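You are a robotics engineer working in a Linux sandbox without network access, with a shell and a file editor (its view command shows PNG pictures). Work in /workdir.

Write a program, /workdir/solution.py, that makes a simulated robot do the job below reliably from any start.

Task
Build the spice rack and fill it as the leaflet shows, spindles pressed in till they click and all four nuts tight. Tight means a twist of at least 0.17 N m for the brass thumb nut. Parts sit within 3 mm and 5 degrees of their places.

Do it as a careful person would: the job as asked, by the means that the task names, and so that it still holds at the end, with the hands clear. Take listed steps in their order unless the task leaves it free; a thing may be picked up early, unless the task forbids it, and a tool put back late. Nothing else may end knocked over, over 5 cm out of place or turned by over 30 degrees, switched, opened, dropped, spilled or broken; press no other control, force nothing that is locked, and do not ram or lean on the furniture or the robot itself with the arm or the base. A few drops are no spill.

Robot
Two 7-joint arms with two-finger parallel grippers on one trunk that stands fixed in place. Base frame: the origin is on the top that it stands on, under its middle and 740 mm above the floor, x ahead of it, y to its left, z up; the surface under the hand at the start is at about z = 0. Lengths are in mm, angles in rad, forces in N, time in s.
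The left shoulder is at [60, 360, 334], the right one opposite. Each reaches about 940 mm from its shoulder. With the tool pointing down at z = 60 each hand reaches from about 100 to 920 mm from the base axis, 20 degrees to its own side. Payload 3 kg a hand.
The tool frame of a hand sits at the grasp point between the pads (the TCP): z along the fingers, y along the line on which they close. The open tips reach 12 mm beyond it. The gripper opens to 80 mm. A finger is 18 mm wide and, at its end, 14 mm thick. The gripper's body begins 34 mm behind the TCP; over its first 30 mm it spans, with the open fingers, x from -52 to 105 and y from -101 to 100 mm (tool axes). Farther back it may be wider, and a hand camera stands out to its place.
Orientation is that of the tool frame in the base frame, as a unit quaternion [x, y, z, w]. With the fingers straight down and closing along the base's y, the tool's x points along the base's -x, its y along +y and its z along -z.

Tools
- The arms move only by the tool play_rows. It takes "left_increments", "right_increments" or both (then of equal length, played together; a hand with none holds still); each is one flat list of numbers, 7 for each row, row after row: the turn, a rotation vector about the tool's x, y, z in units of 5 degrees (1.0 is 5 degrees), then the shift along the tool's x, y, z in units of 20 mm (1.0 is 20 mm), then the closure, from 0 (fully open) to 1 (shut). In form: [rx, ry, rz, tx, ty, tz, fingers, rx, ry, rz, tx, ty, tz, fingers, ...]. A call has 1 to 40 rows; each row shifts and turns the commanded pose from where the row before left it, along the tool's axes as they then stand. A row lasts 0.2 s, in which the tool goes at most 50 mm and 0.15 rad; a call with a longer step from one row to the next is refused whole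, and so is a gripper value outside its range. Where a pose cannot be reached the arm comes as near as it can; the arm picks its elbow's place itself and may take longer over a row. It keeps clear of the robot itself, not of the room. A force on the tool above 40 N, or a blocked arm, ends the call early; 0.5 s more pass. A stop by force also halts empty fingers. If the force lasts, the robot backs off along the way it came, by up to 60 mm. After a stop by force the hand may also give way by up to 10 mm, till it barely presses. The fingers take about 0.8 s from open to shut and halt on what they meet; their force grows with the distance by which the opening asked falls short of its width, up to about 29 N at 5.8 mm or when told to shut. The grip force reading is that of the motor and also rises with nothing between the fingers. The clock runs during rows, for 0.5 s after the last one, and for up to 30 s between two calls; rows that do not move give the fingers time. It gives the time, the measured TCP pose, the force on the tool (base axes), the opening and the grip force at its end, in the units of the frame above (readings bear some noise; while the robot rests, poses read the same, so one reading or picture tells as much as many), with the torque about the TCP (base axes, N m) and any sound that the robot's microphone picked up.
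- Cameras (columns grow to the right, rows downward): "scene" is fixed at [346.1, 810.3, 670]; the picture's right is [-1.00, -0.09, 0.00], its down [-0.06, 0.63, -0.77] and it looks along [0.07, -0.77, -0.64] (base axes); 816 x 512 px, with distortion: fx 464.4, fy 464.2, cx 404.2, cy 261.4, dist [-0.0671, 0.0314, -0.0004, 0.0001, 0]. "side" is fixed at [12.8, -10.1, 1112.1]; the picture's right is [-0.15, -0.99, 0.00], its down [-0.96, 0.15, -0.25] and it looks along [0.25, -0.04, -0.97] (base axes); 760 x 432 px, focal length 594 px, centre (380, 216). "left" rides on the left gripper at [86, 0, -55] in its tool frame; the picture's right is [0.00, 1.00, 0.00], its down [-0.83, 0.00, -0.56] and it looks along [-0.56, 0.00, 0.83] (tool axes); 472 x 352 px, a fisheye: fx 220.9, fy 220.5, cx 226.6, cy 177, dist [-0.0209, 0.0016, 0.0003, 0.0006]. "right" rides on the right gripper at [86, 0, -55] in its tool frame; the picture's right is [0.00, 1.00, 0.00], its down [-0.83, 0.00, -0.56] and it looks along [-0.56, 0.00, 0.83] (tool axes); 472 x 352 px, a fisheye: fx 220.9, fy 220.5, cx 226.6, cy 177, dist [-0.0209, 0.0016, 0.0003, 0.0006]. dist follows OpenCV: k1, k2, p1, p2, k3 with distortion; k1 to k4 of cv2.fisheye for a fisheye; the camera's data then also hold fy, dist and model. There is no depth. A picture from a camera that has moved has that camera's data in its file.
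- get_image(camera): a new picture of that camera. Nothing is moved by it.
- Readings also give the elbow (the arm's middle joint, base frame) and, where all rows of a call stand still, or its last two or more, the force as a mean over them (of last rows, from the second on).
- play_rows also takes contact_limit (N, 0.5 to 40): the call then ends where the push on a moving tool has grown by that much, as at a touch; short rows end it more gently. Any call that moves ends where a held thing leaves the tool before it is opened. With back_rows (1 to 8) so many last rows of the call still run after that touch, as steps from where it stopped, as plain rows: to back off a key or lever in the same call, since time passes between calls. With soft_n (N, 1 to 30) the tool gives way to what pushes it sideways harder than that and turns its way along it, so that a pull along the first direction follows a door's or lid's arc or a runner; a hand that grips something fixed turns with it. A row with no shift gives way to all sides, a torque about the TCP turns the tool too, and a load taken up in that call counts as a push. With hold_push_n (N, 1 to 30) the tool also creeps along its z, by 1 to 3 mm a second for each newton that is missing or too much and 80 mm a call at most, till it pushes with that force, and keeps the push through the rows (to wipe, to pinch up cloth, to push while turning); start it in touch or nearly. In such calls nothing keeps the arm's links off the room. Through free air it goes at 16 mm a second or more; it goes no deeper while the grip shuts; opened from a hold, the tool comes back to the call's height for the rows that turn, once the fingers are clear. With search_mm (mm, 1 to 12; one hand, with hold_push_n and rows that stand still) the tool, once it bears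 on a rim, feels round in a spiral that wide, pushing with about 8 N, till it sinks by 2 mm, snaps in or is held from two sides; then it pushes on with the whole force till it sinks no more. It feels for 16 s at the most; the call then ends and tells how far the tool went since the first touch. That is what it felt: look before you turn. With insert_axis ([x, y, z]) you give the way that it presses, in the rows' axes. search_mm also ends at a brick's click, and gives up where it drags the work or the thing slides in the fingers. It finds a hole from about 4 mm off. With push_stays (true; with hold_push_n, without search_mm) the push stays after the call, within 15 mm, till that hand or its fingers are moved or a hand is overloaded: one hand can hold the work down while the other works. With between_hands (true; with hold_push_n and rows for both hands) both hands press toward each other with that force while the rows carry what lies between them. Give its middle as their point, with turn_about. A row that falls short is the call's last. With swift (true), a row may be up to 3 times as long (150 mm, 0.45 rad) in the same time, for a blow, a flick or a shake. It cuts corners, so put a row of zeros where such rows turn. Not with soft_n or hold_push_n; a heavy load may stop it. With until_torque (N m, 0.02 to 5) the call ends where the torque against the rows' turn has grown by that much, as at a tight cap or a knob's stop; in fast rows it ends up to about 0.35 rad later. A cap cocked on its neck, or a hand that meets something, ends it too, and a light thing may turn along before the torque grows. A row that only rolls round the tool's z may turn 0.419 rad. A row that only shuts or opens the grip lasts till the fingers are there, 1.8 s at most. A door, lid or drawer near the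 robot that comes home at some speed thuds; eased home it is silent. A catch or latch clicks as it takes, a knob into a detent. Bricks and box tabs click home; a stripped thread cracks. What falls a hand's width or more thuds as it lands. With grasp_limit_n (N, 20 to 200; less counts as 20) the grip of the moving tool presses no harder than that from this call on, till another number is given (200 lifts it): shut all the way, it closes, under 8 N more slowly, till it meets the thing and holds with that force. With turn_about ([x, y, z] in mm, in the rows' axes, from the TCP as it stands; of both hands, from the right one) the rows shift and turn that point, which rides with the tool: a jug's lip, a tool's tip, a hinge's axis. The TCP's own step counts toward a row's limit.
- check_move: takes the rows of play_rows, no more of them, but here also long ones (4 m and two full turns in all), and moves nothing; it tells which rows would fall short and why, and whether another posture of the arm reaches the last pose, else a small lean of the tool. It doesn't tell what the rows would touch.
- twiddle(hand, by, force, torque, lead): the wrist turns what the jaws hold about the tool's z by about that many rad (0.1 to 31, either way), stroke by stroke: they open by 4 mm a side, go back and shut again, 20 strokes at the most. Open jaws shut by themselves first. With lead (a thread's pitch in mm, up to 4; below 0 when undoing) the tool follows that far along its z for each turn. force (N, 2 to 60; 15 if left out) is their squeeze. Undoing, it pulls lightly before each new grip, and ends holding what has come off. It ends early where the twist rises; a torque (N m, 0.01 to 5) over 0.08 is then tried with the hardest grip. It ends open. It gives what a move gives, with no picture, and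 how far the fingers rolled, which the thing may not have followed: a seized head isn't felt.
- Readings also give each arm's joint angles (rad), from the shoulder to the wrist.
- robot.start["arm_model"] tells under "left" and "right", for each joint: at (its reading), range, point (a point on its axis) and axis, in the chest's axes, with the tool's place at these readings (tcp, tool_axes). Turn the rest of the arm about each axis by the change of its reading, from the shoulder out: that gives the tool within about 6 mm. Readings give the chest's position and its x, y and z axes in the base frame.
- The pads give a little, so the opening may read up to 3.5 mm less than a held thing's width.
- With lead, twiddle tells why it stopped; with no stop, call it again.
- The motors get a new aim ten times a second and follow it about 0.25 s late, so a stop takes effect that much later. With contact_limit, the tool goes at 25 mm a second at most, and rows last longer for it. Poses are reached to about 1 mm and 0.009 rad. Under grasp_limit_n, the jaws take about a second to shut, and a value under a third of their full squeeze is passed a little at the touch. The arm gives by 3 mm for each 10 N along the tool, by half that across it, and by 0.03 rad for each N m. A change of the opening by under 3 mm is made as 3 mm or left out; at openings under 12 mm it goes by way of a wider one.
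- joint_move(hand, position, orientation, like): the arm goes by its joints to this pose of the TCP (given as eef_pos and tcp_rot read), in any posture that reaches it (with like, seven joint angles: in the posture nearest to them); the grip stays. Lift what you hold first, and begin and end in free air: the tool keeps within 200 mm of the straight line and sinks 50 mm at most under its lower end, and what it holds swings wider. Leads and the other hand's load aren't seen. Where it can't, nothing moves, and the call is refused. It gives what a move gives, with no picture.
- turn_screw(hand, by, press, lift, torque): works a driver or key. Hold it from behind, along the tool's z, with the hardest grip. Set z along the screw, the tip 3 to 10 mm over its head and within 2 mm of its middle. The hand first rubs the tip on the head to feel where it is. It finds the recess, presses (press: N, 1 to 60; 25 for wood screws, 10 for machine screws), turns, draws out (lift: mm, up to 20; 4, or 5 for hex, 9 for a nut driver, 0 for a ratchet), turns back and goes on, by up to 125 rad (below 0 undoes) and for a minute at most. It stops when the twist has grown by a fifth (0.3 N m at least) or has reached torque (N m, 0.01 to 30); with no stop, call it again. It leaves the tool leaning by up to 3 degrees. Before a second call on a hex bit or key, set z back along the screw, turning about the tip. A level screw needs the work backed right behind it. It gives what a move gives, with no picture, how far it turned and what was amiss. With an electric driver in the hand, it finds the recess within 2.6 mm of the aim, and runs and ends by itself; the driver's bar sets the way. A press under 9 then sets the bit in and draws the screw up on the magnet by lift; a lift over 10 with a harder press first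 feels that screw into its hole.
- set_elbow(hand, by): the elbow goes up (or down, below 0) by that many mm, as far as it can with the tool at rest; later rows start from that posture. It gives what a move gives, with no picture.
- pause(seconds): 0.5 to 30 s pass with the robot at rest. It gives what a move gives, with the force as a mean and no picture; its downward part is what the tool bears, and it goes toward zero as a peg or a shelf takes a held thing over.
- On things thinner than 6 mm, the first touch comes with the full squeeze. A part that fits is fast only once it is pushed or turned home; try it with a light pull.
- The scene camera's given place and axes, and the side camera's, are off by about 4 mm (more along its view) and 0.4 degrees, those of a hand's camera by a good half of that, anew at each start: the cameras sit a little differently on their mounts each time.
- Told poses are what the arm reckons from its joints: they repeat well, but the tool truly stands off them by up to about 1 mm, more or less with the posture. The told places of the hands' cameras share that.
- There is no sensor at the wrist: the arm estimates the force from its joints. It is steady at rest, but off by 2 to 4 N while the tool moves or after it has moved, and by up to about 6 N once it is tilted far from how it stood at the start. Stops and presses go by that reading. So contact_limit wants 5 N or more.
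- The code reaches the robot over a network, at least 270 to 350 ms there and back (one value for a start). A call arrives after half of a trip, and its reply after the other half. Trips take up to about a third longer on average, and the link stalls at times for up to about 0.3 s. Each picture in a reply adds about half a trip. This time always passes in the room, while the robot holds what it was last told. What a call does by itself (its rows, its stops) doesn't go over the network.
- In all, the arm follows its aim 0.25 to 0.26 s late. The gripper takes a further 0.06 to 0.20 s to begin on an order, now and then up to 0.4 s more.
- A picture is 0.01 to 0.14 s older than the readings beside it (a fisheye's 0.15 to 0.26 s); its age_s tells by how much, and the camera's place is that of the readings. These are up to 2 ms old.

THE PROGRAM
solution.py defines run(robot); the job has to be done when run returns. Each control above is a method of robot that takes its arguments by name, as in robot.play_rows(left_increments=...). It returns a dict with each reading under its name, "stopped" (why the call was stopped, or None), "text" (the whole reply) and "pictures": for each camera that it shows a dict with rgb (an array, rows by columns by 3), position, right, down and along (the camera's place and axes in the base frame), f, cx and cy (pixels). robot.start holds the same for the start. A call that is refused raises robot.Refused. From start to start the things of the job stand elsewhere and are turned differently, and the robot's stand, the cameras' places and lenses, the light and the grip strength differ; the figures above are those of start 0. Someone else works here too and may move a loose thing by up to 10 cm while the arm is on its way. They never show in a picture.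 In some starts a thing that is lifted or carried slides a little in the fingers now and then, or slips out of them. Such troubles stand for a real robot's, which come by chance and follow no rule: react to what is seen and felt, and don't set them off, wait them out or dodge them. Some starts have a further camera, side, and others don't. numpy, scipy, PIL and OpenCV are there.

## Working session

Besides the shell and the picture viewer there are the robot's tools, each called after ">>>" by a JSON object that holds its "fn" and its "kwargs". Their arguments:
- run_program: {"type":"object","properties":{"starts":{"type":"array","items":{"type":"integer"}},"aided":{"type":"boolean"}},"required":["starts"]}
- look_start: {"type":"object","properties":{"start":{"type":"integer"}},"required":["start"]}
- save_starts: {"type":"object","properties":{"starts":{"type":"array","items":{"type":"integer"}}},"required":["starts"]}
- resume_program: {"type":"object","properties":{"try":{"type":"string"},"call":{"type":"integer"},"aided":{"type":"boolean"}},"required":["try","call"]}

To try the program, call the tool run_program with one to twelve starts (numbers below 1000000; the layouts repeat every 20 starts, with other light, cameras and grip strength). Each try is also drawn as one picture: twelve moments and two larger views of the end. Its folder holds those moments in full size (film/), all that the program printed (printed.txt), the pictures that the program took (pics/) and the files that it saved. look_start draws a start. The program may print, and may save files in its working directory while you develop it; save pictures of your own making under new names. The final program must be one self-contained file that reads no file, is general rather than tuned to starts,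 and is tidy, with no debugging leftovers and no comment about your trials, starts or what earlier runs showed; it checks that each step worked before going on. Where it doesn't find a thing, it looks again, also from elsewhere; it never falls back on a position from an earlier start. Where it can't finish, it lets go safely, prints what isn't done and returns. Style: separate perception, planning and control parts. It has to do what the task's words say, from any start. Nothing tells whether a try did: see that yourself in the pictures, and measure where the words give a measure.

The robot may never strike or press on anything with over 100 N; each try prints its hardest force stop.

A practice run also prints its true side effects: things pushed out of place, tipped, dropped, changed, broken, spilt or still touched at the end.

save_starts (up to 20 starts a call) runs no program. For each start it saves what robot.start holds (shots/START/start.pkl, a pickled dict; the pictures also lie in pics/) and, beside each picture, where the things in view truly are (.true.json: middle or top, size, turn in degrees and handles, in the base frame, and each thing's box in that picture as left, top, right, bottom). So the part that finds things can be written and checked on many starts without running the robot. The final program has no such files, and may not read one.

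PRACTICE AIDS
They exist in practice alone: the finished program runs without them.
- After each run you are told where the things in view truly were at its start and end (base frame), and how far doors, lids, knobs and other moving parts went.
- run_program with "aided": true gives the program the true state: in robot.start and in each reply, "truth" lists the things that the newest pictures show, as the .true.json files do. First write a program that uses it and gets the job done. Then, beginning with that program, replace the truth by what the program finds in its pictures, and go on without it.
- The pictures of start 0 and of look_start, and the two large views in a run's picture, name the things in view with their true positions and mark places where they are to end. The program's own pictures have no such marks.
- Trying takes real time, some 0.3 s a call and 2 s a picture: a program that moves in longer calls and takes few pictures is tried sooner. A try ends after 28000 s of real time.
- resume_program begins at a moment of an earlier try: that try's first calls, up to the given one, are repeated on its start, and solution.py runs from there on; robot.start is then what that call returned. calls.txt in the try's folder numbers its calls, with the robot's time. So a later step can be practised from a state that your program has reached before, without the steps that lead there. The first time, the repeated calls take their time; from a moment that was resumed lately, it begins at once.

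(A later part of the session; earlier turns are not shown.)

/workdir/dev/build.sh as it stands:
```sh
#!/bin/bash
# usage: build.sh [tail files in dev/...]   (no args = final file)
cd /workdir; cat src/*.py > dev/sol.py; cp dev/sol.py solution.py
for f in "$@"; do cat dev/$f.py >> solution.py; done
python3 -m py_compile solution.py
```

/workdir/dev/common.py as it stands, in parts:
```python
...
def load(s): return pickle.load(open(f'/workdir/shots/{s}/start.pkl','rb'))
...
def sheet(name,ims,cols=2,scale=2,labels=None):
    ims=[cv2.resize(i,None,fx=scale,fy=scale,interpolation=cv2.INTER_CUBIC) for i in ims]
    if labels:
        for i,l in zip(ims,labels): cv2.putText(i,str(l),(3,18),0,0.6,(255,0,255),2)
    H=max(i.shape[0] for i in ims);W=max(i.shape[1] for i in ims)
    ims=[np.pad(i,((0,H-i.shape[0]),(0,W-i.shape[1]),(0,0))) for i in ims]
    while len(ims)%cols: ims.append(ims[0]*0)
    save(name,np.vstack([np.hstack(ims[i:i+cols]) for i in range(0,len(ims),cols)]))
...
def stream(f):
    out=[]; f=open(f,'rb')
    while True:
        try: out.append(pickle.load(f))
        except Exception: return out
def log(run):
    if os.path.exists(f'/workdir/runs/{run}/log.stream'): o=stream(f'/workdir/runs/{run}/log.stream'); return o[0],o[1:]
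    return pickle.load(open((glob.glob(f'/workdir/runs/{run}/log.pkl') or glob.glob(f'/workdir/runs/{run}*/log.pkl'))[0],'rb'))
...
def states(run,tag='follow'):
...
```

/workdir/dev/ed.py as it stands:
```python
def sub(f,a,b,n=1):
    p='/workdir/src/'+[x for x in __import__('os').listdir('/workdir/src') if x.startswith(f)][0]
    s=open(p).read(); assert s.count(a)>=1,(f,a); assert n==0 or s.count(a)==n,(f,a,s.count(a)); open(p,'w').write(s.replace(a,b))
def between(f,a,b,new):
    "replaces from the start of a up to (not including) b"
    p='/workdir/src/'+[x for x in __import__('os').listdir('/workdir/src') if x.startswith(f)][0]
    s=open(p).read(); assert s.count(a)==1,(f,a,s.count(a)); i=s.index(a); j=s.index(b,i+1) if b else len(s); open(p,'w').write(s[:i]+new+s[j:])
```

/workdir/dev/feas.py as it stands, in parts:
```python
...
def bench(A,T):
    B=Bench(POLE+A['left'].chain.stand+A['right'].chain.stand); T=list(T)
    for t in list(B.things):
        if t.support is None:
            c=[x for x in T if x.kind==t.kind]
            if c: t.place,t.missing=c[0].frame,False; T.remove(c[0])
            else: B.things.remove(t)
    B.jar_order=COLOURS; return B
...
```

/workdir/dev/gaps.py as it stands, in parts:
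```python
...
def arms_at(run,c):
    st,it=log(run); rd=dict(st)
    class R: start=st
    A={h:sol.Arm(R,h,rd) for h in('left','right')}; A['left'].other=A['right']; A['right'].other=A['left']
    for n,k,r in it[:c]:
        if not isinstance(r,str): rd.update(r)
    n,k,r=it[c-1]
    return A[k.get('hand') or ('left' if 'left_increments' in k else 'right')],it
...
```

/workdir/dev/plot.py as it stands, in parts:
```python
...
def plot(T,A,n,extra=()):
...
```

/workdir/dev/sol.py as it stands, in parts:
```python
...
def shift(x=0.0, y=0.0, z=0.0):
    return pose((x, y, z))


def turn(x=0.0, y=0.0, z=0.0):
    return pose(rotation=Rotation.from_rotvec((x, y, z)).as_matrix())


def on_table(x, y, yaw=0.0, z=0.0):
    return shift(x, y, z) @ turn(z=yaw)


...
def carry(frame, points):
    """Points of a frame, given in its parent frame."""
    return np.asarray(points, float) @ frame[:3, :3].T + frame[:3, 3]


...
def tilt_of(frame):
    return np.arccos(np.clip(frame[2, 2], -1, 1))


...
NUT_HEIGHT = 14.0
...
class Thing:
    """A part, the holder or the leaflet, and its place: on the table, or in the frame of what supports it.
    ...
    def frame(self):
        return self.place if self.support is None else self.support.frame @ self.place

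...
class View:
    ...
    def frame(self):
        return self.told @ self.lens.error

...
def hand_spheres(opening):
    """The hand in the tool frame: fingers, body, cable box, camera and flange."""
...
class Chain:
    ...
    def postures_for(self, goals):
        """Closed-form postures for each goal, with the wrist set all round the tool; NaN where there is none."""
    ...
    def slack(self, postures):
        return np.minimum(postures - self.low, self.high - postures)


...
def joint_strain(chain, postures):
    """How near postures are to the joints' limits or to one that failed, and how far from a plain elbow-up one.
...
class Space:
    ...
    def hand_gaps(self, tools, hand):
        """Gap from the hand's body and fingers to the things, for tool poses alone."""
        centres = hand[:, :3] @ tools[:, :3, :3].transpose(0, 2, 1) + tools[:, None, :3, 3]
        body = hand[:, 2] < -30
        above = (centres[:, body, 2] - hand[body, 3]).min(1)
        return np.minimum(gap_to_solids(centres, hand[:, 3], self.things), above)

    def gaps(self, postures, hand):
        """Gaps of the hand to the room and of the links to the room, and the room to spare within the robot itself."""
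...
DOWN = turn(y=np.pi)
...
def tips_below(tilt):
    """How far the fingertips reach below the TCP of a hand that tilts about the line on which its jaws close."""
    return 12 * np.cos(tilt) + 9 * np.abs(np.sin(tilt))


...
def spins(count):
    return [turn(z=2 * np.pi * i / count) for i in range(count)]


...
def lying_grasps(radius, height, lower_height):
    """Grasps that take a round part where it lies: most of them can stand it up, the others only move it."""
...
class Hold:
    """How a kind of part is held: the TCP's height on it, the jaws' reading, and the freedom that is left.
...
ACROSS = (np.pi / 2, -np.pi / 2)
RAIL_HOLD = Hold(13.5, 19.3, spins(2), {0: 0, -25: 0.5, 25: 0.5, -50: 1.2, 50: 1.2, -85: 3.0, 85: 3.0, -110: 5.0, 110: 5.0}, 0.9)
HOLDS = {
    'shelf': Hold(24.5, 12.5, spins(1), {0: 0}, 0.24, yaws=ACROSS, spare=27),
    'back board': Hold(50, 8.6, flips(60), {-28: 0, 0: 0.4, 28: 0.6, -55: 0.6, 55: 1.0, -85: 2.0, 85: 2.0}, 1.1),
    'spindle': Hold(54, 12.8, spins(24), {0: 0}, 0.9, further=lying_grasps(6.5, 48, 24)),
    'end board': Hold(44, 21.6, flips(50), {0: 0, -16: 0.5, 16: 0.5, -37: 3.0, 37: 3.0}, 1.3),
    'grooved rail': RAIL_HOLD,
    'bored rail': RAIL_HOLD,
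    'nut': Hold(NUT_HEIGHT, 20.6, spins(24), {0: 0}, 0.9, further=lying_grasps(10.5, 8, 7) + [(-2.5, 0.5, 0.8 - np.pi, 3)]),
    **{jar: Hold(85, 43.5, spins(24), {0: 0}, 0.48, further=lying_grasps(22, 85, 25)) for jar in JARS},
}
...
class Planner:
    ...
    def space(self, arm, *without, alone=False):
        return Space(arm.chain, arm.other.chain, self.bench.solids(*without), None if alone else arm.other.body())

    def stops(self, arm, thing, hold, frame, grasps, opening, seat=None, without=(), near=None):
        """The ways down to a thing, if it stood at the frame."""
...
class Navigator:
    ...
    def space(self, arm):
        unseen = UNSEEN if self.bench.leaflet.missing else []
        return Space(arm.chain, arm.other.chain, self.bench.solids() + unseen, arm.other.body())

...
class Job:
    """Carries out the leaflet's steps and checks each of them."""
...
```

```bash
cd /workdir && cp -r src bak/src_ctx7 && tail -40 runs/029_start86/notes.txt | cut -c1-200; cat dev/plot.py; cat dev/devlog.py
```

```text
[322 975s]   nut 15.9 [-1.2 -5.6  0.9]
[324 1012s]     twiddle: fingers rolled: 5.69 | strokes: 4 | stopped: torque
[324 1012s]   nut 5.7 [-2.  -4.8  0.4]
[326 1026s]     twiddle: fingers rolled: 0.017 | strokes: 2 | stopped: torque
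[327 1028s] nut by left cost 2.4 stance 0 tilt 0.8>0.8 x 0 to [200.   0.]
[339 1058s]   spot nut 0 1.00 0.85 [136. 545.]
[339 1058s]   spot nut 0 1.00 0.85 [136. 545.]
[339 1058s]   TRUE nut [0.4 1.2 0.5] tilt 0
[339 1058s]   hole -0.02
[342 1066s]   grip 21.2 miss [ 0.8 -0.2 -0.3]
[350 1080s]   TRUE held nut [-1.2 -0.5  0.2] tilt 0
[350 1080s]   load z 2.0 pitch -0.0 0.75>1.00 n29
[353 1089s]   down [ 0.   0.2 -0.4]
[355 1092s] nut by right cost 0.2 stance 0 tilt 0.0>0.0 x 0
[365 1113s]   spot nut 0 1.00 0.86 [200.  -1.]
[365 1113s]   spot nut 0 1.00 0.86 [200.  -1.]
[365 1113s]   TRUE nut [0.2 0.4 0.5] tilt 0
[365 1113s]   hole -0.12
[368 1122s]   grip 20.0 miss [-0.7 -0.2  0.4]
[375 1133s]   TRUE held nut [-0.5  0.1 -0.4] tilt 0
[375 1133s]   load z 0.9 pitch -0.0 0.33>0.63 n35
[375 1133s]   spot shelf 0 0.80 0.54 [350. 147.]
[375 1133s]   spot shelf 0 0.69 0.34 [352. 128.]
[375 1133s]   spot shelf 0 0.71 0.54 [350. 147.]
[375 1133s]   TRUE shelf [-0.4 -0.   0.5] tilt 0 yaw -0.5
[378 1141s]   down [-0.5 -0.2  5.7]
[380 1203s]     twiddle: fingers rolled: 16.005 | strokes: 7
[380 1203s]   nut 16.0 [ 1.7 -0.9 -0.1]
[382 1264s]     twiddle: fingers rolled: 16.005 | strokes: 7
[382 1264s]   nut 16.0 [ 0.2 -1.2  0.3]
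[384 1300s]     twiddle: fingers rolled: 5.48 | strokes: 5 | stopped: torque
[384 1300s]   nut 5.5 [ 0.4 -0.4 -0.6]
[386 1314s]     twiddle: fingers rolled: 0.017 | strokes: 2 | stopped: torque
[387 1315s] SETBACK no hand gets the nut to its place
[387 1315s] SETBACK no hand gets the nut to its place
[387 1315s] SETBACK no hand gets the nut to its place
[387 1315s] SETBACK no hand gets the nut to its place
[387 1315s] SETBACK no hand gets the nut to its place
[387 1315s] SETBACK no hand gets the nut to its place
[387 1315s] SETBACK no hand gets the nut to its place
from common import *
import sol,sys
from sol import *
from feas import setup
def plot(T,A,n,extra=()):
    im=np.full((420,760,3),255,np.uint8)
    def px(P): return np.round(np.column_stack([380-P[:,1]*.5,340-P[:,0]*.5])).astype(np.int32)
    C={'red jar':(220,0,0),'green jar':(0,160,0),'yellow jar':(220,200,0),'black jar':(0,0,0),'nut':(255,120,0),'leaflet':(150,150,255)}
    so=[(s,(120,120,120)) for s in POLE[:2]+A['left'].chain.stand+A['right'].chain.stand]+[(s,C.get(t.kind,(140,70,20))) for t in T for s in t.solids()]
    for s,c in so:
        if s.is_round: a=np.linspace(0,6.28,24); P=np.column_stack([np.cos(a)*s.half[0],np.sin(a)*s.half[0],0*a])
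        else: P=np.array([[i,j,k] for i in(-1,1) for j in(-1,1) for k in(-1,1)])*s.half
        cv2.polylines(im,[cv2.convexHull(px(carry(s.frame,P)))],True,c,1)
    for y in(360,-360): cv2.circle(im,tuple(px(np.array([[60,y]]))[0].tolist()),150,(200,230,200),1)
    cv2.putText(im,str(n),(5,25),0,.9,(255,0,255),2); return im
if __name__=='__main__':
    ims=[]
    for n in map(int,sys.argv[1:]):
        A,T=setup(n); ims.append(plot(T,A,n))
    sheet('o.png',ims,2,1)


class _Log:
    def __init__(s, robot):
        import time, pickle, glob
        s._r = robot; s.start = robot.start; s.Refused = robot.Refused; s.items = []; s.t0 = time.time(); s.n = 0; s.old = []; s.lines = []
        replay = globals().get('REPLAY')
        if replay:
            s.start, items = pickle.load(open(glob.glob(f'/workdir/runs/{replay[0]}/log.pkl')[0], 'rb')); s.old = items[:replay[1]]
        s.quiet = bool(s.old); s.out = open('notes.txt', 'w'); s.keep = open('log.stream', 'wb'); pickle.dump(s.start, s.keep)
    def __getattr__(s, name):
        import pickle
        def f(**k):
            s.n += 1
            try: r = getattr(s._r, name)(**k)
            except s._r.Refused as e:
                pickle.dump((name, k, str(e)), s.keep); note(f'REFUSED {name} {str(e)[:150]}', 3); raise
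            pickle.dump((name, k, r if name == 'get_image' else {a: b for a, b in r.items() if a != 'pictures'}), s.keep); s.keep.flush()
            s.time = r.get('time') or s.time
            if name == 'get_image': s.truth = r.get('truth') or []
            extra = [l for l in r['text'].split('\n') if l and not l.startswith(('time', 'left_', 'right_', 'chest', 'left joints', 'right joints', 'taken', 'truth', 'stops so far'))]
            if r.get('stopped') and r['stopped'] not in ' '.join(extra): extra.append('stopped: ' + r['stopped'])
            extra = [e for e in extra if 'by as much as was asked' not in e]
            if extra: note(f'    {name}: ' + ' | '.join(extra).replace('the twist at the wrist rose to the torque asked for','torque').replace('the commanded pose now lies on the row\'s line, as far along as the tool got','')[:400], 3)
            return r
        return f


_run = run
def run(robot):
    import time, pickle
    global note
    log = _Log(robot); log.time = 0
    def note(text, level=1):
        log.out.write(f'[{log.n} {log.time or 0:.0f}s] {text}\n'); log.out.flush()
        if level <= LEVEL: print(f'[{log.n}] {text}'[:110])
    states = open('states.stream', 'wb'); follow = Bench.follow_up; stock = Bench.take_stock
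    def keep(self, tag, views, target=None):
        pickle.dump((log.n, tag, len(views), self.things.index(target) if target else None, [(t.kind, t.place, t.support and t.support.kind, t.missing, t.fitted, t.fallen) for t in self.things],
                     [(v.lens.error, [(s.frame, s.half, s.is_round, s.colour) for s in v.load]) for v in views]), states); states.flush()
    def follow_up(self, views, target, point=None): keep(self, 'follow', views, target); r = follow(self, views, target, point); target and check(target, target.frame, np.eye(4)); return r
    def take_stock(self, views, w): stock(self, views, w); keep(self, 'stock', views)
    Bench.follow_up, Bench.take_stock = follow_up, take_stock
    NAMES = {'rack shelf board': 'shelf', 'gallery spindle': 'spindle', 'brass thumb nut': 'nut', 'paprika jar': 'red jar', 'turmeric jar': 'yellow jar', 'oregano jar': 'green jar', 'pepper jar': 'black jar'}
    def check(*a):
        try: check1(*a)
        except Exception as e: note(f'check failed {e!r}', 3)
    def check1(thing, frame, axes):
        kind = thing.kind
        if kind == 'holder': kind, frame = 'back board', frame @ shift(z=16)
        T = [t for t in log.truth if NAMES.get(t['name'], t['name']) == kind]
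        if T:
            mid = (frame @ shift(z=T[0]['size'][2] / 2))[:3, 3]; t = min(T, key=lambda t: np.linalg.norm(mid - t['centre']))
            d = (t['yaw'] + 90 * (kind == 'end board') - np.degrees(yaw_of(frame)) + 90) % 180 - 90
            if np.linalg.norm(mid - t['centre']) < 60: note(f'  TRUE {"held " if axes[2, 2] < 0.9 else ""}{kind} {np.round((t["centre"] - mid) @ axes[:3, :3], 1)} tilt {t["tilt"]}' + ('' if SHAPES[kind][0].is_round else f' yaw {d:.1f}'), 3)
    measure = Job.measure_load
    def measure_load(self, arm, views):
        check(arm.load, arm.tool @ arm.load.place, on_table(0, 0, np.arctan2(-arm.tool[0, 1], arm.tool[1, 1])) @ DOWN)
        pickle.dump((log.n, 'load', len(views), arm.load.kind, arm.load.place), states)
        return measure(self, arm, views)
    Job.measure_load = measure_load
    try: _run(log)
    except Exception:
        import traceback; print(traceback.format_exc()[-700:]); note(traceback.format_exc(), 3)
    print('calls %d sim %.0f real %.0f cpu %.0f' % (log.n, log.time or 0, time.time() - log.t0, time.process_time()))
```

```bash
cd /workdir && cat >> dev/common.py <<'E'
def job_at(run,call):
    "a Job with the bench of the last recorded state up to the call"
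    import sol
    st=pickle.load(open(f'/workdir/runs/{run}/log.stream','rb'))
    rec=[r for r in stream(f'/workdir/runs/{run}/states.stream') if r[0]<=call and r[1]!='load'][-1]
    class R: start=st
    J=sol.Job(R); B=J.bench; B.things=[]
    for row in rec[4]:
        kk,p,s,m,f=row[:5]
        t={'leaflet':B.leaflet,'shelf':B.shelf,'holder':B.holder}.get(kk) or sol.Thing(kk); t.place,t.missing,t.fitted=p,m,f
        t.support={'shelf':B.shelf,'holder':B.holder}.get(s); B.things.append(t)
    return J
E
cat > dev/u1.py <<'E'
from common import *
import sol,sys
from plot import plot
ims=[]
for a in sys.argv[1:]:
    run,call=a.split('@'); J=job_at(run,int(call))
    ims.append(plot([t for t in J.bench.things if not t.missing],{'left':J.arms[0],'right':J.arms[1]},a))
    print([(t.kind,np.round(t.frame[:2,3]).tolist()) for t in J.bench.things if t.kind=='nut'])
sheet('o.png',ims,2,1)
E
cd dev && python u1.py 029_start86@60 029_start86@387; grep -n "nut by\|hardship\|site\|shelf by" ../runs/029_start86/notes.txt | cut -c1-160
```

```text
[('nut', [452.0, 237.0]), ('nut', [136.0, 545.0]), ('nut', [245.0, 342.0]), ('nut', [160.0, 415.0])]
[('nut', [159.0, 416.0]), ('nut', [296.0, 269.0]), ('nut', [400.0, 26.0])]
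37:[52 100s] hardship 0.0
38:[52 100s] nut by left cost 0.1 stance 0 tilt 0.0>0.0 x 0 to [200. -40.]
159:[266 585s] nut by right cost 0.5 stance 0 tilt 0.0>0.0 x 0
179:[296 803s] nut by right cost 1.5 stance 0 tilt 0.0>0.0 x 0
199:[327 1028s] nut by left cost 2.4 stance 0 tilt 0.8>0.8 x 0 to [200.   0.]
208:[355 1092s] nut by right cost 0.2 stance 0 tilt 0.0>0.0 x 0
```

View /workdir/dev/o.png

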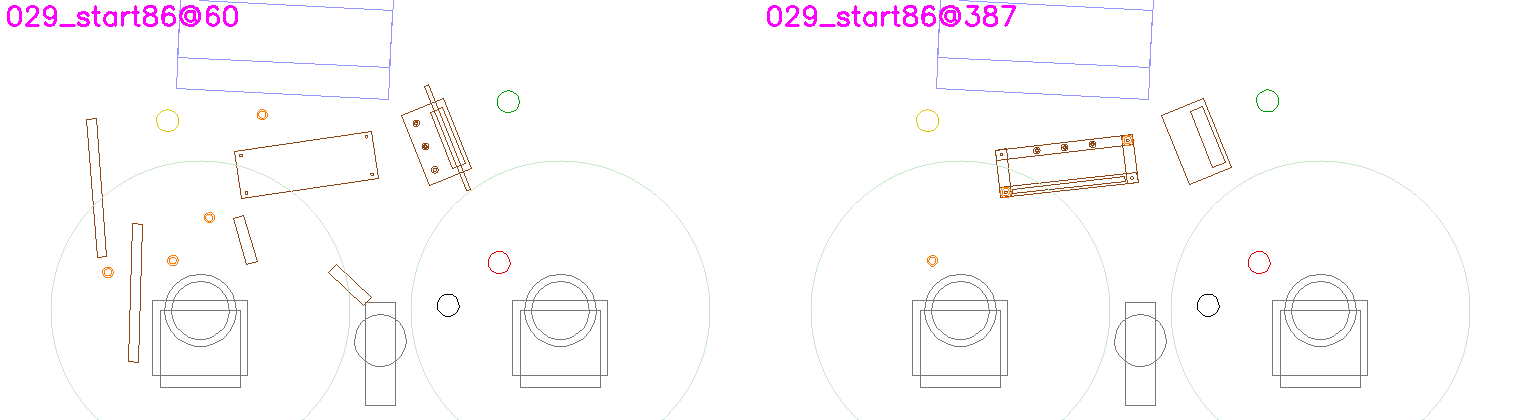

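```bash
cd /workdir && cat src/d_kinematics.py | sed -n 1,160p; grep -l "^\[.*nut by" runs/02[2-9]_start{26,46,66,86}/notes.txt 2>/dev/null; grep -h "nut by\|SETBACK" runs/027_start46/notes.txt | cut -c1-150
```

```text
# ======================================================================================================
# Planning: the arms' kinematics and bodies
# ======================================================================================================

WRIST_SWINGS = np.radians([0, 180, *np.outer([-1, 1], [4, 9, 16, 24, 34, 45, 58, 72, 90, 110, 130, 155]).ravel()])


def angle_about(axis, first, second):
    return np.arctan2((np.cross(first, second) * axis).sum(-1), (first * second).sum(-1))


def joint_angles(axes, tool):
    """The angle at each joint, from the axis before it to the one after it."""
    axes = np.broadcast_arrays(np.array([1.0, 0, 0]), *axes, tool[..., :3, 0])
    return np.stack([angle_about(axes[i], axes[i - 1], axes[i + 1]) for i in range(1, 8)], -1)


def row_of(start, end, count, radius):
    return [(*p, radius) for p in np.linspace(start, end, count)]


def hand_spheres(opening):
    """The hand in the tool frame: fingers, body, cable box, camera and flange."""
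    spheres = []
    for side in (-1, 1):
        y = side * (opening / 2 + 7)
        spheres += row_of((-3, y, 5), (-3, y, -11), 3, 7) + row_of((3, y, 5), (3, y, -11), 3, 7)
        spheres += [(0, y + side * 9, -25, 11)]
        spheres += row_of((side * 11, -91, -44), (side * 11, 91, -44), 15, 10.5)
        spheres += row_of((-40, side * 5, -52), (-40, side * 5, -66), 2, 14)
        spheres += [(0, side * 62, -122, 26)]
    spheres += row_of((0, -74, -76), (0, 74, -76), 7, 30)
    spheres += [(91, 0, -58, 22), (65, 0, -76, 10), (45, 0, -85, 10), (0, 0, -130, 46), (0, 0, -165, 46)]
    return np.array(spheres, float)


class Chain:
    """One arm's kinematics, for many postures at a time, and its links as spheres."""

    def __init__(self, model, chest):
        self.zero = np.array(model['at'], float)
        self.low, self.high = np.array(model['range'], float).T
        self.points = np.array(model['point'], float) + chest
        self.axes = unit(np.array(model['axis'], float))
        axes = Rotation.from_matrix(np.array(model['tool_axes'], float).T).as_matrix()
        self.tool = pose(np.array(model['tcp'], float) + chest, axes)
        self.shoulder, self.failed = self.points[0], []
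        self.sense, self.roll_sense = self.axes[0, 2], np.sign(self.axes[6] @ self.tool[:3, 2])
        self.cross = np.array([np.cross(np.eye(3), a) for a in self.axes])
        self.links, self.body = self._link_spheres()
        self._wrist_and_elbow()
        x, y, height = self.shoulder
        self.stand = [cylinder(72, (0, 140), x=x, y=y), cylinder(58, (140, height), x=x, y=y),
                      box((x - 154, x), (y - 80, y + 80), (0, 110)), box((x - 130, x + 20), (y - 95, y + 95), (0, 35))]

    def _link_spheres(self):
        p, a = self.points, self.axes
        along = self.tool[:3, 2]
        forearm = unit(np.sign(a[4] @ (p[4] - p[3])) * a[4])
        upper = unit(p[2] - p[1])
        parts = [(0, row_of(p[1] - 72 * a[1], p[1] + 72 * a[1], 3, 60)),
                 (1, row_of(p[1] + 90 * upper, p[1] + 250 * upper, 4, 60)),
                 (2, row_of(p[3] - 58 * a[3], p[3] + 58 * a[3], 3, 58)),
                 (3, row_of(p[4] - 310 * forearm, p[4] - 215 * forearm, 3, 60)),
                 (4, row_of(p[4] - 160 * forearm + 62 * a[5], p[4] - 55 * forearm + 85 * a[5], 3, 42)
                  + row_of(p[4], p[4] + 76 * a[5], 2, 54)),
                 (5, row_of(self.tool[:3, 3] - 205 * along, self.tool[:3, 3] - 250 * along, 2, 50))]
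        return (np.concatenate([[link] * len(s) for link, s in parts]), np.concatenate([s for _, s in parts]))

    def motions(self, postures):
        """For each posture, how each link has moved from the model's posture."""
        angles = (postures - self.zero)[:, :, None, None]
        steps = np.zeros(postures.shape + (4, 4))
        rotations = np.eye(3) + np.sin(angles) * self.cross + (1 - np.cos(angles)) * (self.cross @ self.cross)
        steps[..., :3, :3] = rotations
        steps[..., :3, 3] = self.points - np.einsum('njab,jb->nja', rotations, self.points)
        steps[..., 3, 3] = 1
        for joint in range(1, 7):
            steps[:, joint] = steps[:, joint - 1] @ steps[:, joint]
        return steps

    def forward(self, postures):
        return self.motions(np.atleast_2d(postures))[:, 6] @ self.tool

    def spheres(self, postures, hand):
        """Centres of the links' spheres and of the hand's, for each posture."""
        motions = self.motions(np.atleast_2d(postures))
        frames = motions[:, self.links]
        links = np.einsum('nsab,sb->nsa', frames[..., :3, :3], self.body[:, :3]) + frames[..., :3, 3]
        tools = motions[:, 6] @ self.tool
        return links, hand[:, :3] @ tools[:, :3, :3].transpose(0, 2, 1) + tools[:, None, :3, 3]

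    def filled(self, posture, hand):
        """The spheres (x, y, z, radius) of the links and of the hand in one posture."""
        return np.column_stack([np.concatenate(self.spheres(posture, hand), 1)[0], [*self.body[:, 3], *hand[:, 3]]])

    def solve(self, goals, seeds, rounds=30):
        """Postures near the seeds that put the tool at the goals, and which of them do."""
        postures = np.array(seeds, float)
        for _ in range(rounds + 1):
            motions = self.motions(postures)
            tools = motions[:, 6] @ self.tool
            miss = np.hstack([(goals[:, :3, 3] - tools[:, :3, 3]) / 300,
                              rotation_vector(goals[:, :3, :3] @ tools[:, :3, :3].transpose(0, 2, 1))])
            reached = np.abs(miss).max(1) < 1e-3
            if reached.all():
                break
            axes = np.einsum('njab,jb->nja', motions[..., :3, :3], self.axes)
            points = np.einsum('njab,jb->nja', motions[..., :3, :3], self.points) + motions[..., :3, 3]
            columns = np.concatenate([np.cross(axes, tools[:, None, :3, 3] - points) / 300, axes], 2)
            gram = columns.transpose(0, 2, 1) @ columns + 2e-3 * np.eye(6)
            step = (columns @ np.linalg.solve(gram, miss[..., None]))[..., 0]
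            step /= np.maximum(np.abs(step).max(1, keepdims=True) / 0.45, 1)
            postures = np.clip(postures + step, self.low + 0.04, self.high - 0.04)
        return postures, reached

    def _wrist_and_elbow(self):
        """The wrist's place in the tool frame, and a table of the arm's triangle over the elbow's angle."""
        p, a = self.points, self.axes
        wrist = p[4] + (p[5] - p[4]) @ a[4] * a[4]
        x, y, z = carry(inverse(self.tool), wrist)
        self.wrist_out, self.wrist_back = np.hypot(x, y), -z
        self.wrist_sense = np.sign(a[5] @ np.cross(self.tool[:3, 2], wrist - self.tool[:3, 3]))
        bends = Rotation.from_rotvec((self.zero[3] - np.linspace(3.1, 0.55, 80))[:, None] * a[3])
        spans = bends.apply(self.shoulder - p[3]) + p[3] - wrist
        self.triangle = (np.linalg.norm(spans, axis=1), angle_about(a[3], unit(spans), a[4]),
                         angle_about(a[3], unit(spans), bends.apply(a[2])))

    def postures_for(self, goals):
        """Closed-form postures for each goal, with the wrist set all round the tool; NaN where there is none."""
        along = goals[:, None, :3, 2]
        flange = goals[:, None, :3, 3] - self.wrist_back * along
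        side = unit(np.cross(along, self.shoulder - flange))
        out = np.cos(WRIST_SWINGS)[:, None] * np.cross(side, along) + np.sin(WRIST_SWINGS)[:, None] * side
        sixth = self.wrist_sense * np.cross(along, out)
        span = self.shoulder - flange - self.wrist_out * out
        lengths, *angles = self.triangle
        fore, upper = (np.interp(np.linalg.norm(span, axis=-1, keepdims=True), lengths, np.unwrap(angle), np.nan, np.nan)
                       for angle in angles)
        span = unit(span)
        across = np.cross(sixth, span)
        cosine = np.cos(fore) / (np.linalg.norm(across, axis=-1, keepdims=True) + 1e-9)
        sine = np.sqrt(np.where(np.abs(cosine) < 1, 1 - cosine ** 2, np.nan))
        found = []
        for branch in (1, -1):
            fifth = cosine * np.cross(unit(across), sixth) + branch * sine * unit(across)
            fourth = unit(np.cross(span, fifth)) * np.sign(np.sin(fore))
            third = np.cos(upper) * span + np.sin(upper) * np.cross(fourth, span)
            for flip in (1, -1):
                second = flip * unit(np.cross(self.axes[0], third))
                seventh = along * self.roll_sense
                found.append(joint_angles([self.axes[0], second, third, fourth, fifth, sixth, seventh], goals[:, None]))
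        postures = np.concatenate(found, 1) + self.zero - joint_angles(self.axes, self.tool)
        middle = (self.low + self.high) / 2
        return (postures - middle + np.pi) % (2 * np.pi) - np.pi + middle

    def slack(self, postures):
        return np.minimum(postures - self.low, self.high - postures)
runs/022_start26/notes.txt
runs/027_start46/notes.txt
runs/029_start86/notes.txt
[53 92s] nut by left cost 0.1 stance 0 tilt 0.0>0.0 x 0 to [200. -40.]
[115 228s] SETBACK the spindle slipped out of the jaws
[181 335s] SETBACK not found: spindle
[245 445s] SETBACK not found: spindle
[385 732s] nut by right cost 0.5 stance 0 tilt 0.0>0.0 x 0
[415 949s] nut by right cost 1.6 stance 0 tilt 0.0>0.0 x 0
[434 985s] SETBACK the nut slipped out of the jaws
[463 1033s] nut by left cost 1.0 stance 0 tilt 0.0>0.0 x 0
[482 1070s] SETBACK the way down is not as planned
[500 1260s] nut by left cost 2.3 stance 0 tilt 0.8>0.8 x 0 to [200. -60.]
[526 1315s] nut by right cost 0.8 stance 0 tilt 0.0>0.0 x 0
[556 1534s] nut by left cost 11.6 stance 0 tilt 1.0>1.0 x 2 to [200. -60.]
[579 1592s] nut by left cost 0.1 stance 0 tilt 0.0>0.0 x 0
[649 1887s] SETBACK the yellow jar slipped out of the jaws
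[712 1989s] SETBACK not found: yellow jar
[774 2094s] SETBACK not found: yellow jar
```

```bash
cd /workdir/dev && cat > u2.py <<'E'
from common import *
import sol,sys
from sol import *
J=job_at('029_start86',387); B=J.bench; P=J.planner
nut=[t for t in B.things if t.kind=='nut' and t.support is None][0]
hold=HOLDS['nut']
for dx,dy in((0,0),(2,0),(4,0),(-4,0),(0,4),(10,0)):
  F=shift(dx,dy)@nut.frame
  for arm in J.arms:
    S=P.stops(arm,nut,hold,F,hold.approaches,hold.wide)
    print(dx,dy,arm.name,[(round(float(tilt_of(DOWN@g)),2),round(float(s.cost),1)) for g,s in zip(hold.approaches,S) if np.isfinite(s.cost)])
print([np.round(a.chain.shoulder,1) for a in J.arms],np.round(nut.frame[:3,3],1))
sol.TCP_FROM_COLUMNS=0.
for arm in J.arms:
    S=P.stops(arm,nut,hold,nut.frame,hold.approaches,hold.wide)
    print('no tcp',arm.name,[(round(float(tilt_of(DOWN@g)),2),round(float(s.cost),1)) for g,s in zip(hold.approaches,S) if np.isfinite(s.cost)])
E
python u2.py; cat t_guard3.py | head -40
```

```text
0 0 left []
0 0 right []
2 0 left []
2 0 right []
4 0 left []
4 0 right []
-4 0 left []
-4 0 right []
0 4 left []
0 4 right []
10 0 left []
10 0 right []
[array([ 60.1, 360.1, 334.1]), array([  60.1, -359.9,  334.1])] [159.4 416.1   0. ]
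no tcp left []
no tcp right []


def run(robot):
    import pickle
    job = Job(robot); left, right = job.arms; out = []
    for arm in job.arms: arm.line(raised(arm.tool, max(LOOKOUT_HEIGHT - arm.tool[2, 3], 0)), 45); arm.open_to(39)
    def probe(arm, tag, goal, direction, length):
        poses = [shift(*(-direction * s)) @ goal for s in np.linspace(length, 0, 38)]
        poses = [poses[0]] + poses
        rows, aim = [], arm.aim
        for p in poses:
            step = inverse(aim) @ p; rows += [*rotation_vector(step[:3, :3]) / np.radians(5), *step[:3, 3] / 20, arm.closure]; aim = p
        try: r = robot.check_move(**{arm.name + '_increments': [float(v) for v in rows]})['text']
        except robot.Refused as e: r = 'REFUSED ' + str(e)
        out.append((arm.name, tag, poses, r, arm.posture, arm.other.posture))
    job.go(left, resting_postures(left.chain)[2])
    for bearing in (-60, -40):
        b = np.radians(bearing); d = -np.array([np.cos(b), np.sin(b), 0])
        for tilt in (0, 0.48, 0.9):
            goal = on_table(*(np.array([60, 360]) - 85 * d[:2]), b + np.pi, 15) @ turn(y=-tilt) @ turn(z=np.pi) @ DOWN
            start = raised(shift(*(-d * 170)) @ goal, 190)
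            p, s = Space(right.chain, left.chain, [], left.body()).reach([[start, raised(start, -90), raised(start, -150)]], right.hand())
            if not np.isfinite(s[0]): print('no posture', bearing, tilt); continue
            try: job.go(right, p[0, 0])
            except Setback as e: print(e); continue
            for z in (0, 30):
                probe(right, ('other', 3, bearing, tilt, 15 + z), raised(goal, z), d, 148)
    pickle.dump((robot.start, out), open('guard.pkl', 'wb'))
```

```bash
cd /workdir/dev && cat > u3.py <<'E'
from common import *
import sol,sys
from sol import *
J=job_at('029_start86',387); B=J.bench; P=J.planner
nut=[t for t in B.things if t.kind=='nut' and t.support is None][0]
hand=hand_spheres(38.6)
for arm in J.arms:
  sp=P.space(arm,nut,alone=True); ch=arm.chain
  for tilt in (0,.24,.48,.62,.76,.9,1.0,1.1,1.2):
    best=[]
    for yaw in np.arange(24)*np.pi/12:
      for sg in(1,-1):
        z=max(16,1.5+tips_below(tilt))
        T=nut.frame@on_table(0,0,yaw,z)@DOWN@turn(y=sg*tilt)
        q=ch.postures_for(T[None])[0]; q=q[np.isfinite(q).all(1)]
        if not len(q): continue
        q=q[(ch.slack(q).min(1)>.06)&(q[:,3]>.62)]
        if not len(q): continue
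        h,l,s=sp.gaps(q,hand); i=np.argmax(np.minimum(s,l-10))
        best.append((round(float(min(s[i],l[i]-10)),1),round(float(sp.hand_gaps(T[None],hand)[0]),1),round(np.degrees(np.arctan2(-T[1,2],-T[0,2]))),sg,round(float(joint_strain(ch,q[i])),1)))
    print(arm.name,tilt,sorted(best)[::-1][:3])
E
python u3.py
```

```text
left 0 []
left 0.24 [(-28.8, 28.7, 60, -1, 6.3), (-29.0, 28.7, 0, -1, 5.5), (-30.3, 28.7, 30, -1, 6.2)]
left 0.48 [(-15.3, 3.7, 30, -1, 6.0), (-16.2, 3.7, 15, -1, 6.0), (-16.3, 3.7, 45, -1, 5.4)]
left 0.62 [(-8.4, -11.2, 0, -1, 5.8), (-9.7, -11.2, 60, -1, 5.9), (-16.4, -11.2, -15, -1, 5.6)]
left 0.76 [(2.9, -26.3, 30, -1, 1.3), (1.6, -26.3, 15, -1, 1.3), (1.5, -26.3, 45, -1, 1.4)]
left 0.9 [(12.1, -41.2, 30, -1, 1.7), (10.5, -41.2, 15, -1, 1.4), (10.3, -41.2, 45, -1, 0.8)]
left 1.0 [(18.3, -51.2, 30, -1, 1.7), (16.7, -51.2, 15, -1, 1.3), (16.5, -51.2, 45, -1, 0.6)]
left 1.1 [(24.4, -60.8, 30, -1, 1.9), (19.1, -60.8, 45, -1, 0.6), (9.5, -10.1, 30, 1, 0.9)]
left 1.2 [(26.2, -69.8, 30, -1, 1.1), (20.2, -16.4, 30, 1, 0.9), (19.3, -16.4, 45, 1, 0.9)]
right 0 [(-97.3, 49.5, 165, 1, 1.9), (-97.3, 49.5, 165, -1, 1.9), (-97.3, 49.5, 120, 1, 1.6)]
right 0.24 [(-60.9, 28.7, -30, -1, 0.9), (-63.0, 43.0, -15, 1, 1.2), (-63.0, 28.7, -15, -1, 1.0)]
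right 0.48 [(-24.7, 3.7, -15, -1, 1.6), (-30.6, 30.0, -15, 1, 1.6), (-45.5, 30.0, -30, 1, 1.8)]
right 0.62 [(-16.5, -11.2, -15, -1, 1.0), (-25.3, 21.6, -15, 1, 1.0), (-39.5, 21.6, -30, 1, 1.3)]
right 0.76 [(-10.8, -26.3, -15, -1, 1.7), (-20.5, 12.5, -15, 1, 1.4), (-33.8, 12.5, -30, 1, 1.4)]
right 0.9 [(-5.5, -41.2, -15, -1, 1.9), (-12.9, 3.0, -15, 1, 0.8), (-28.5, 3.0, -30, 1, 1.2)]
right 1.0 [(-25.1, -3.6, -30, 1, 1.1), (-25.2, -51.2, -30, -1, 1.1), (-50.0, -3.6, -45, 1, 1.7)]
right 1.1 [(-22.0, -10.1, -30, 1, 0.9), (-22.0, -60.8, -30, -1, 0.9), (-47.0, -10.1, -45, 1, 1.4)]
right 1.2 [(-32.1, -16.4, -30, 1, 5.9), (-32.1, -69.8, -30, -1, 5.9), (-58.8, -16.4, -45, 1, 5.6)]
```

```bash
cd /workdir/dev && sed -n '/^\[556/,/^\[579/p' ../runs/027_start46/notes.txt | cut -c1-220; cat gaps.py; sed -n '/NUT_HEIGHT/p;/nut/p' ../src/b_parts.py; grep -n "nut by\|SETBACK" ../runs/022_start26/notes.txt | cut -c1-160
```

```text
[556 1534s] nut by left cost 11.6 stance 0 tilt 1.0>1.0 x 2 to [200. -60.]
[563 1563s]   spot nut 0 0.82 1.00 [160. 415.]
[563 1563s]   spot nut 0 0.82 1.00 [160. 415.]
[563 1563s]   TRUE nut [0.4 1.2 0.5] tilt 0
[566 1568s]   grip 20.3 miss [-0.1  0.2 -0.1]
[574 1581s]   TRUE held nut [-1.2  0.1  0.2] tilt 1
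[574 1581s]   load z 1.1 pitch -0.0 0.64>1.00 n27
[577 1589s]   down [0.1 0.3 0.1]
[579 1592s] nut by left cost 0.1 stance 0 tilt 0.0>0.0 x 0
from common import *
import sol,sys
from sol import *
def arms_at(run,c):
    st,it=log(run); rd=dict(st)
    class R: start=st
    A={h:sol.Arm(R,h,rd) for h in('left','right')}; A['left'].other=A['right']; A['right'].other=A['left']
    for n,k,r in it[:c]:
        if not isinstance(r,str): rd.update(r)
    n,k,r=it[c-1]
    return A[k.get('hand') or ('left' if 'left_increments' in k else 'right')],it
def parts(arm,q=None):
    ch=arm.chain; q=arm.posture if q is None else q; S=ch.filled(q,hand_spheres(arm.opening)); L=np.append(ch.links,[6]*(len(S)-len(ch.links))); out=[]
    for nm,sl,m in [('stand%d'%i,s,L>=2) for i,s in enumerate(ch.stand)]+[('pole%d'%i,s,L>=1) for i,s in enumerate(POLE)]+[('ostand%d'%i,s,L>=2) for i,s in enumerate(arm.other.chain.stand)]:
        d=np.where(m,sl.distance(S[:,:3])-S[:,3],999); out.append((d.min(),nm,L[d.argmin()],np.round(S[d.argmin()])))
    for nm,O,m in (('inner',S[L<=1],L>=4),('other',arm.other.body(),L>=0)):
        d=np.where(m,(np.linalg.norm(S[:,None,:3]-O[:,:3],axis=-1)-O[:,3]).min(1)-S[:,3],999); out.append((d.min(),nm,L[d.argmin()],np.round(S[d.argmin()])))
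    return ' | '.join('%s %.0f L%d %s'%(n,g,l,p) for g,n,l,p in sorted(out,key=lambda o:o[0])[:3])
if __name__=='__main__':
  for a in sys.argv[1:]:
    run,c=a.split('@'); arm,it=arms_at(run,int(c))
    print(a,arm.name,np.round(arm.tool[:3,3]),np.round(arm.posture,2),'\n    ',parts(arm))
NUT_HEIGHT = 14.0
    'nut': [cylinder(10.5, (0, NUT_HEIGHT), 'warm'), cylinder(7, (NUT_HEIGHT, 17), 'warm')],
    'nut': [cylinder(10.5, (0, NUT_HEIGHT), 'warm'), cylinder(7, (NUT_HEIGHT, 17), 'warm')],
for lying in ('spindle', 'nut'):
STANCES['nut'].append(toppled('nut', x=np.pi))
NUT_ON_ITS_RIM = toppled('nut', y=np.pi / 2 + 0.35)
83:[131 294s] SETBACK the black jar has been moved
89:[135 303s] SETBACK the black jar has been moved
107:[160 365s] SETBACK the black jar is not where it was
136:[246 575s] SETBACK the left arm was stopped on its way: stopped (left hand): the arm was blocked (arm near the robot's body); the commanded pose is now the 
160:[297 691s] nut by right cost 3.5 tilt 0.0 x 0
162:[302 712s] SETBACK the right arm was stopped on its way: stopped (right hand): the force on the tool passed its limit at 92 N (the readings are from after t
163:[302 712s] nut by right cost 4.0 tilt 0.0 x 0
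164:[302 712s] SETBACK the right arm finds no way
165:[302 712s] nut by right cost 4.0 tilt 0.0 x 0
166:[302 712s] SETBACK the right arm finds no way
167:[302 712s] nut by right cost 4.0 tilt 0.0 x 0
168:[302 712s] SETBACK the right arm finds no way
169:[302 712s] nut by right cost 4.0 tilt 0.0 x 0
170:[302 712s] SETBACK the right arm finds no way
171:[302 712s] nut by right cost 4.0 tilt 0.0 x 0
172:[302 712s] SETBACK the right arm finds no way
173:[302 712s] nut by right cost 4.0 tilt 0.0 x 0
174:[302 712s] SETBACK the right arm finds no way
```

```bash
cd /workdir/dev && python gaps.py 027_start46@565 027_start46@566 && python - <<'E'
from common import *
from gaps import arms_at
import sol
from sol import *
arm,it=arms_at('027_start46',566)
print(np.round(arm.tool,2)); h=hand_spheres(38); c=carry(arm.tool,h[:,:3]); print((c[:,2]-h[:,3])[h[:,2]<-30].min())
E
cat ../src/b_parts.py | sed -n 1,115p
```

```text
027_start46@565 left [161. 416.  21.] [-0.51  0.38 -0.    2.85  0.01  0.91 -0.  ] 
     stand0 21 L6 [162. 415. 129.  22.] | stand1 36 L6 [162. 415. 129.  22.] | stand3 57 L6 [144. 436.  21.   7.]
027_start46@566 left [161. 416.  21.] [-0.51  0.38 -0.    2.85  0.01  0.91 -0.  ] 
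     stand0 21 L6 [161. 415. 129.  22.] | stand1 36 L6 [161. 415. 129.  22.] | stand3 61 L6 [148. 427.  21.   7.]
[[-4.700e-01 -5.000e-01 -7.300e-01  1.613e+02]
 [-2.700e-01  8.700e-01 -4.200e-01  4.155e+02]
 [ 8.400e-01 -0.000e+00 -5.400e-01  2.120e+01]
 [ 0.000e+00  0.000e+00  0.000e+00  1.000e+00]]
1.7538738738738715


# ======================================================================================================
# The parts: each frame has its origin under the part's middle, x along the part and z up
# ======================================================================================================

COLOURS = ('red', 'yellow', 'green', 'black')
SHELF_TOP = 18.0
STUD_X, STUD_Y, STUD_TOP = 127.0, 38.0, 89.0
NUT_HEIGHT = 14.0
SPINDLE_X = (-56.0, 0.0, 56.0)
POCKET_X = (-84.0, -28.0, 28.0, 84.0)
SHEET = shift(z=6) @ turn(x=np.radians(60))
DIAGRAM_DISCS = carry(SHEET, [(u, 44, 0) for u in (44.6, 81.8, 119.0, 156.2)])


def jar_shape(colour):
    return [cylinder(22, (76, 92), colour), cylinder(22, (0, 76))]


SHAPES = {
    'shelf': [box(276, 96, (0, SHELF_TOP), 'warm')]
    + [cylinder(2.6, (SHELF_TOP, STUD_TOP), None, x, y) for x in (-STUD_X, STUD_X) for y in (-STUD_Y, STUD_Y)],
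    'holder': [box(150, (-21, 69), (0, 16), 'warm'), box(120, 27, (16, 38))],
    'leaflet': [box((9, 193), (12, 77), (0, 0.2), 'warm').moved(SHEET)],
    'back board': [box(226, 9, (0, 60), 'warm')],
    'spindle': [cylinder(6.5, (10, 60), 'warm'), cylinder(3.4, (0, 10), 'warm'), cylinder(2.6, (60, 68), 'warm')],
    'end board': [box(96, 22, (0, 50), 'warm')],
    'grooved rail': [box(276, 20, (0, 10), 'warm')],
    'bored rail': [box(276, 20, (0, 10), 'warm')],
    'nut': [cylinder(10.5, (0, NUT_HEIGHT), 'warm'), cylinder(7, (NUT_HEIGHT, 17), 'warm')],
    **{f'{colour} jar': jar_shape(colour) for colour in COLOURS},
}
EASEL = [box(424, (-3, 299), (-30, 1)).moved(SHEET), box(424, (60, 215), (0, 100))]
JARS, BOARDS = [f'{colour} jar' for colour in COLOURS], ['back board', 'end board']
STRIPES = {jar: [cylinder(22.2, (z, z + 4), colour) for z in (23.5, 51.5)] for jar, colour in zip(JARS, COLOURS)}


def toppled(kind, **angles):
    """The pose of a part that is turned over, with its middle above the origin and its lowest point at z = 0."""
    solids = [solid.moved(turn(**angles)) for solid in SHAPES[kind]]
    corners = np.array([solid.frame[:3, 3] + side * solid.extent for solid in solids for side in (1, -1)])
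    low, high = corners.min(0), corners.max(0)
    return shift(*-(low + high)[:2] / 2, -low[2]) @ turn(**angles)


UPRIGHT, ON_END, FLAT, UPSIDE_DOWN = range(4)
STANCES = {kind: [np.eye(4)] for kind in SHAPES}
for jar in JARS:
    STANCES[jar].append(toppled(jar, y=np.pi / 2))
for lying in ('spindle', 'nut'):
    STANCES[lying] += [toppled(lying, y=np.pi / 2), toppled(lying, y=-np.pi / 2)]
STANCES['nut'].append(toppled('nut', x=np.pi))
NUT_ON_ITS_RIM = toppled('nut', y=np.pi / 2 + 0.35)
for board in BOARDS:
    STANCES[board] += [toppled(board, y=np.pi / 2), toppled(board, x=np.pi / 2)]


def is_upright(frame):
    return tilt_of(frame) < 0.5


class Thing:
    """A part, the holder or the leaflet, and its place: on the table, or in the frame of what supports it.

    A thing counts as `fallen` as long as it may be in another stance than the believed one.
    """

    def __init__(self, kind, place=None, support=None):
        self.kind, self.place, self.support = kind, place, support
        self.missing, self.fallen, self.fitted, self.seat = place is None, False, False, None

    @property
    def frame(self):
        return self.place if self.support is None else self.support.frame @ self.place

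    @property
    def root(self):
        return self.support or self

    @property
    def shape(self):
        return SHAPES[self.kind]

    @property
    def bulk(self):
        return max(self.shape, key=lambda solid: solid.half.prod())

    @property
    def stance(self):
        """Which of its kind's stances the thing is in."""
        return int(np.argmax([stance[2, :3] @ self.frame[2, :3] for stance in STANCES[self.kind]]))

    @property
    def bearing(self):
        """The pose that its stance gives it on its footing."""
        return STANCES[self.kind][self.stance]

    @property
    def footing(self):
        """The upright frame on the table to which its stance refers."""
        frame = self.frame @ inverse(self.bearing)
        return on_table(*frame[:2, 3], yaw_of(frame))

    def solids(self):
        return [solid.moved(self.frame) for solid in (EASEL if self.kind == 'leaflet' else self.shape)]


def hand_solids(opening):
    """The parts of the hand that its own camera sees, in the tool frame."""
    solids = [box(40, 202, (-70, -34))]
    for side in (-1, 1):
        for inner, outer, z, width in ((-1.5, 14, (-14, 12), 19), (6, 21, (-26, -12), 21), (3, 27, (-36, -22), 22)):
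            solids.append(box(width, sorted((side * (opening / 2 + inner), side * (opening / 2 + outer))), z))
    return solids
```

```bash
cd /workdir/dev && python - <<'E'
from ed import *
sub('f',"""    'nut': Hold(NUT_HEIGHT, 20.6, spins(24), {0: 0}, 0.9, further=lying_grasps(10.5, 8, 7) + [(-2.5, 0.5, 0.8 - np.pi, 3)]),
""","""    'nut': Hold(NUT_HEIGHT, 20.6, spins(24), {0: 0}, 0.9, further=lying_grasps(10.5, 8, 7) + NUT_BY_THE_TIPS + NUT_BY_ITS_FOOT),
""")
sub('f',"""RAIL_HOLD = Hold(""","""NUT_BY_THE_TIPS = [(4, 16, 0.9, 3.5), (4, 18.5, 0.95, 4), (3, 21.2, 1.0, 4.5), (6, 21.2, 1.0, 5.5)]
NUT_BY_ITS_FOOT = [(-2.5, 0.5, 0.8 - np.pi, 3)]
RAIL_HOLD = Hold(""")
E
./build.sh devlog; cd /workdir/dev; python u2.py | head -12; cat feas.py
```

```text
0 0 left [(1.0, 5.7), (1.0, 5.3)]
0 0 right []
2 0 left [(1.0, 5.4), (1.0, 5.0)]
2 0 right []
4 0 left [(0.95, 5.4), (1.0, 5.2), (1.0, 4.8)]
4 0 right []
-4 0 left [(1.0, 5.7)]
-4 0 right []
0 4 left [(1.0, 5.4), (1.0, 5.0)]
0 4 right []
10 0 left [(0.9, 4.9), (0.95, 4.7), (1.0, 4.6), (1.0, 4.3)]
10 0 right []
from common import *
import sol,sys,time
from sol import *
import os
LF=json.load(open('leaflets.json')); NUT=json.load(open('nuts.json')) if os.path.exists('nuts.json') else {}
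def setup(n):
    st=load(n)
    class R: start=st
    A={h:Arm(R,h,dict(st)) for h in('left','right')}; A['left'].other=A['right']; A['right'].other=A['left']
    T=true_things(n)
    T.append(Thing('leaflet',on_table(*LF.get(str(n),(560,0,-1.57)))))
    if str(n) in NUT: T.append(Thing('nut',on_table(*NUT[str(n)])))
    return A,T
def bench(A,T):
    B=Bench(POLE+A['left'].chain.stand+A['right'].chain.stand); T=list(T)
    for t in list(B.things):
        if t.support is None:
            c=[x for x in T if x.kind==t.kind]
            if c: t.place,t.missing=c[0].frame,False; T.remove(c[0])
            else: B.things.remove(t)
    B.jar_order=COLOURS; return B
if __name__=='__main__':
  sol.LEVEL=int(os.environ.get('L',1))
  for n in map(int,sys.argv[1:]):
    A,T=setup(n); B=bench(A,T); P=Planner(list(A.values()),B); t0=time.time(); seats=seats_of(COLOURS); out=[]
    def say(t): return f"{t.thing.kind[:2]}{t.arm.name[0]}{t.cost:.1f}"+(f"(t{tilt_of(DOWN@t.grasp):.1f} {t.start.cost:.1f}{'F'*int(abs(t.start.postures[1,4])>1.5)} {t.end.cost:.1f}{'F'*int(abs(t.end.postures[1,4])>1.5)})" if t.cost>3 else '')
    site=P.better_site(seats)
    while site is not None:
        t=P.towards_site(site)
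        if not t: out.append('SITE!!!'); break
        out.append('S'+say(t)); t.thing.place=t.end.frame
        if t.thing is B.shelf: out.append(str(np.round(site[:2,3]))); break
    for k in range(8):
        t=P.hemmed_in(seats)
        if not t: break
        out.append('H'+say(t)); t.thing.place=t.end.frame
    out.append('%.0fs'%(time.time()-t0))
    for seat in seats:
        if not [x for x in B.of(seat.kind) if x.support is not B.shelf]: continue
        for k in range(4):
            t=P.next_transfer(seat)
            if not t: out.append(seat.kind+'!!!'+str([np.round(x.frame[:2,3]) for x in B.of(seat.kind) if x.support is not B.shelf])+str(np.round((B.shelf.frame@seat.place)[:2,3]))); x=[x for x in B.of(seat.kind) if x.support is not B.shelf][0]; x.place,x.support,x.fitted=seat.place,B.shelf,True; break
            out.append(say(t)+('' if t.seat else '>'))
            if t.seat: t.thing.place,t.thing.support,t.thing.fitted=seat.place,B.shelf,True; break
            t.thing.place=t.end.frame
        else: out.append('LOOP')
    print(n,' '.join(out),'%.0fs'%(time.time()-t0),flush=True)
```

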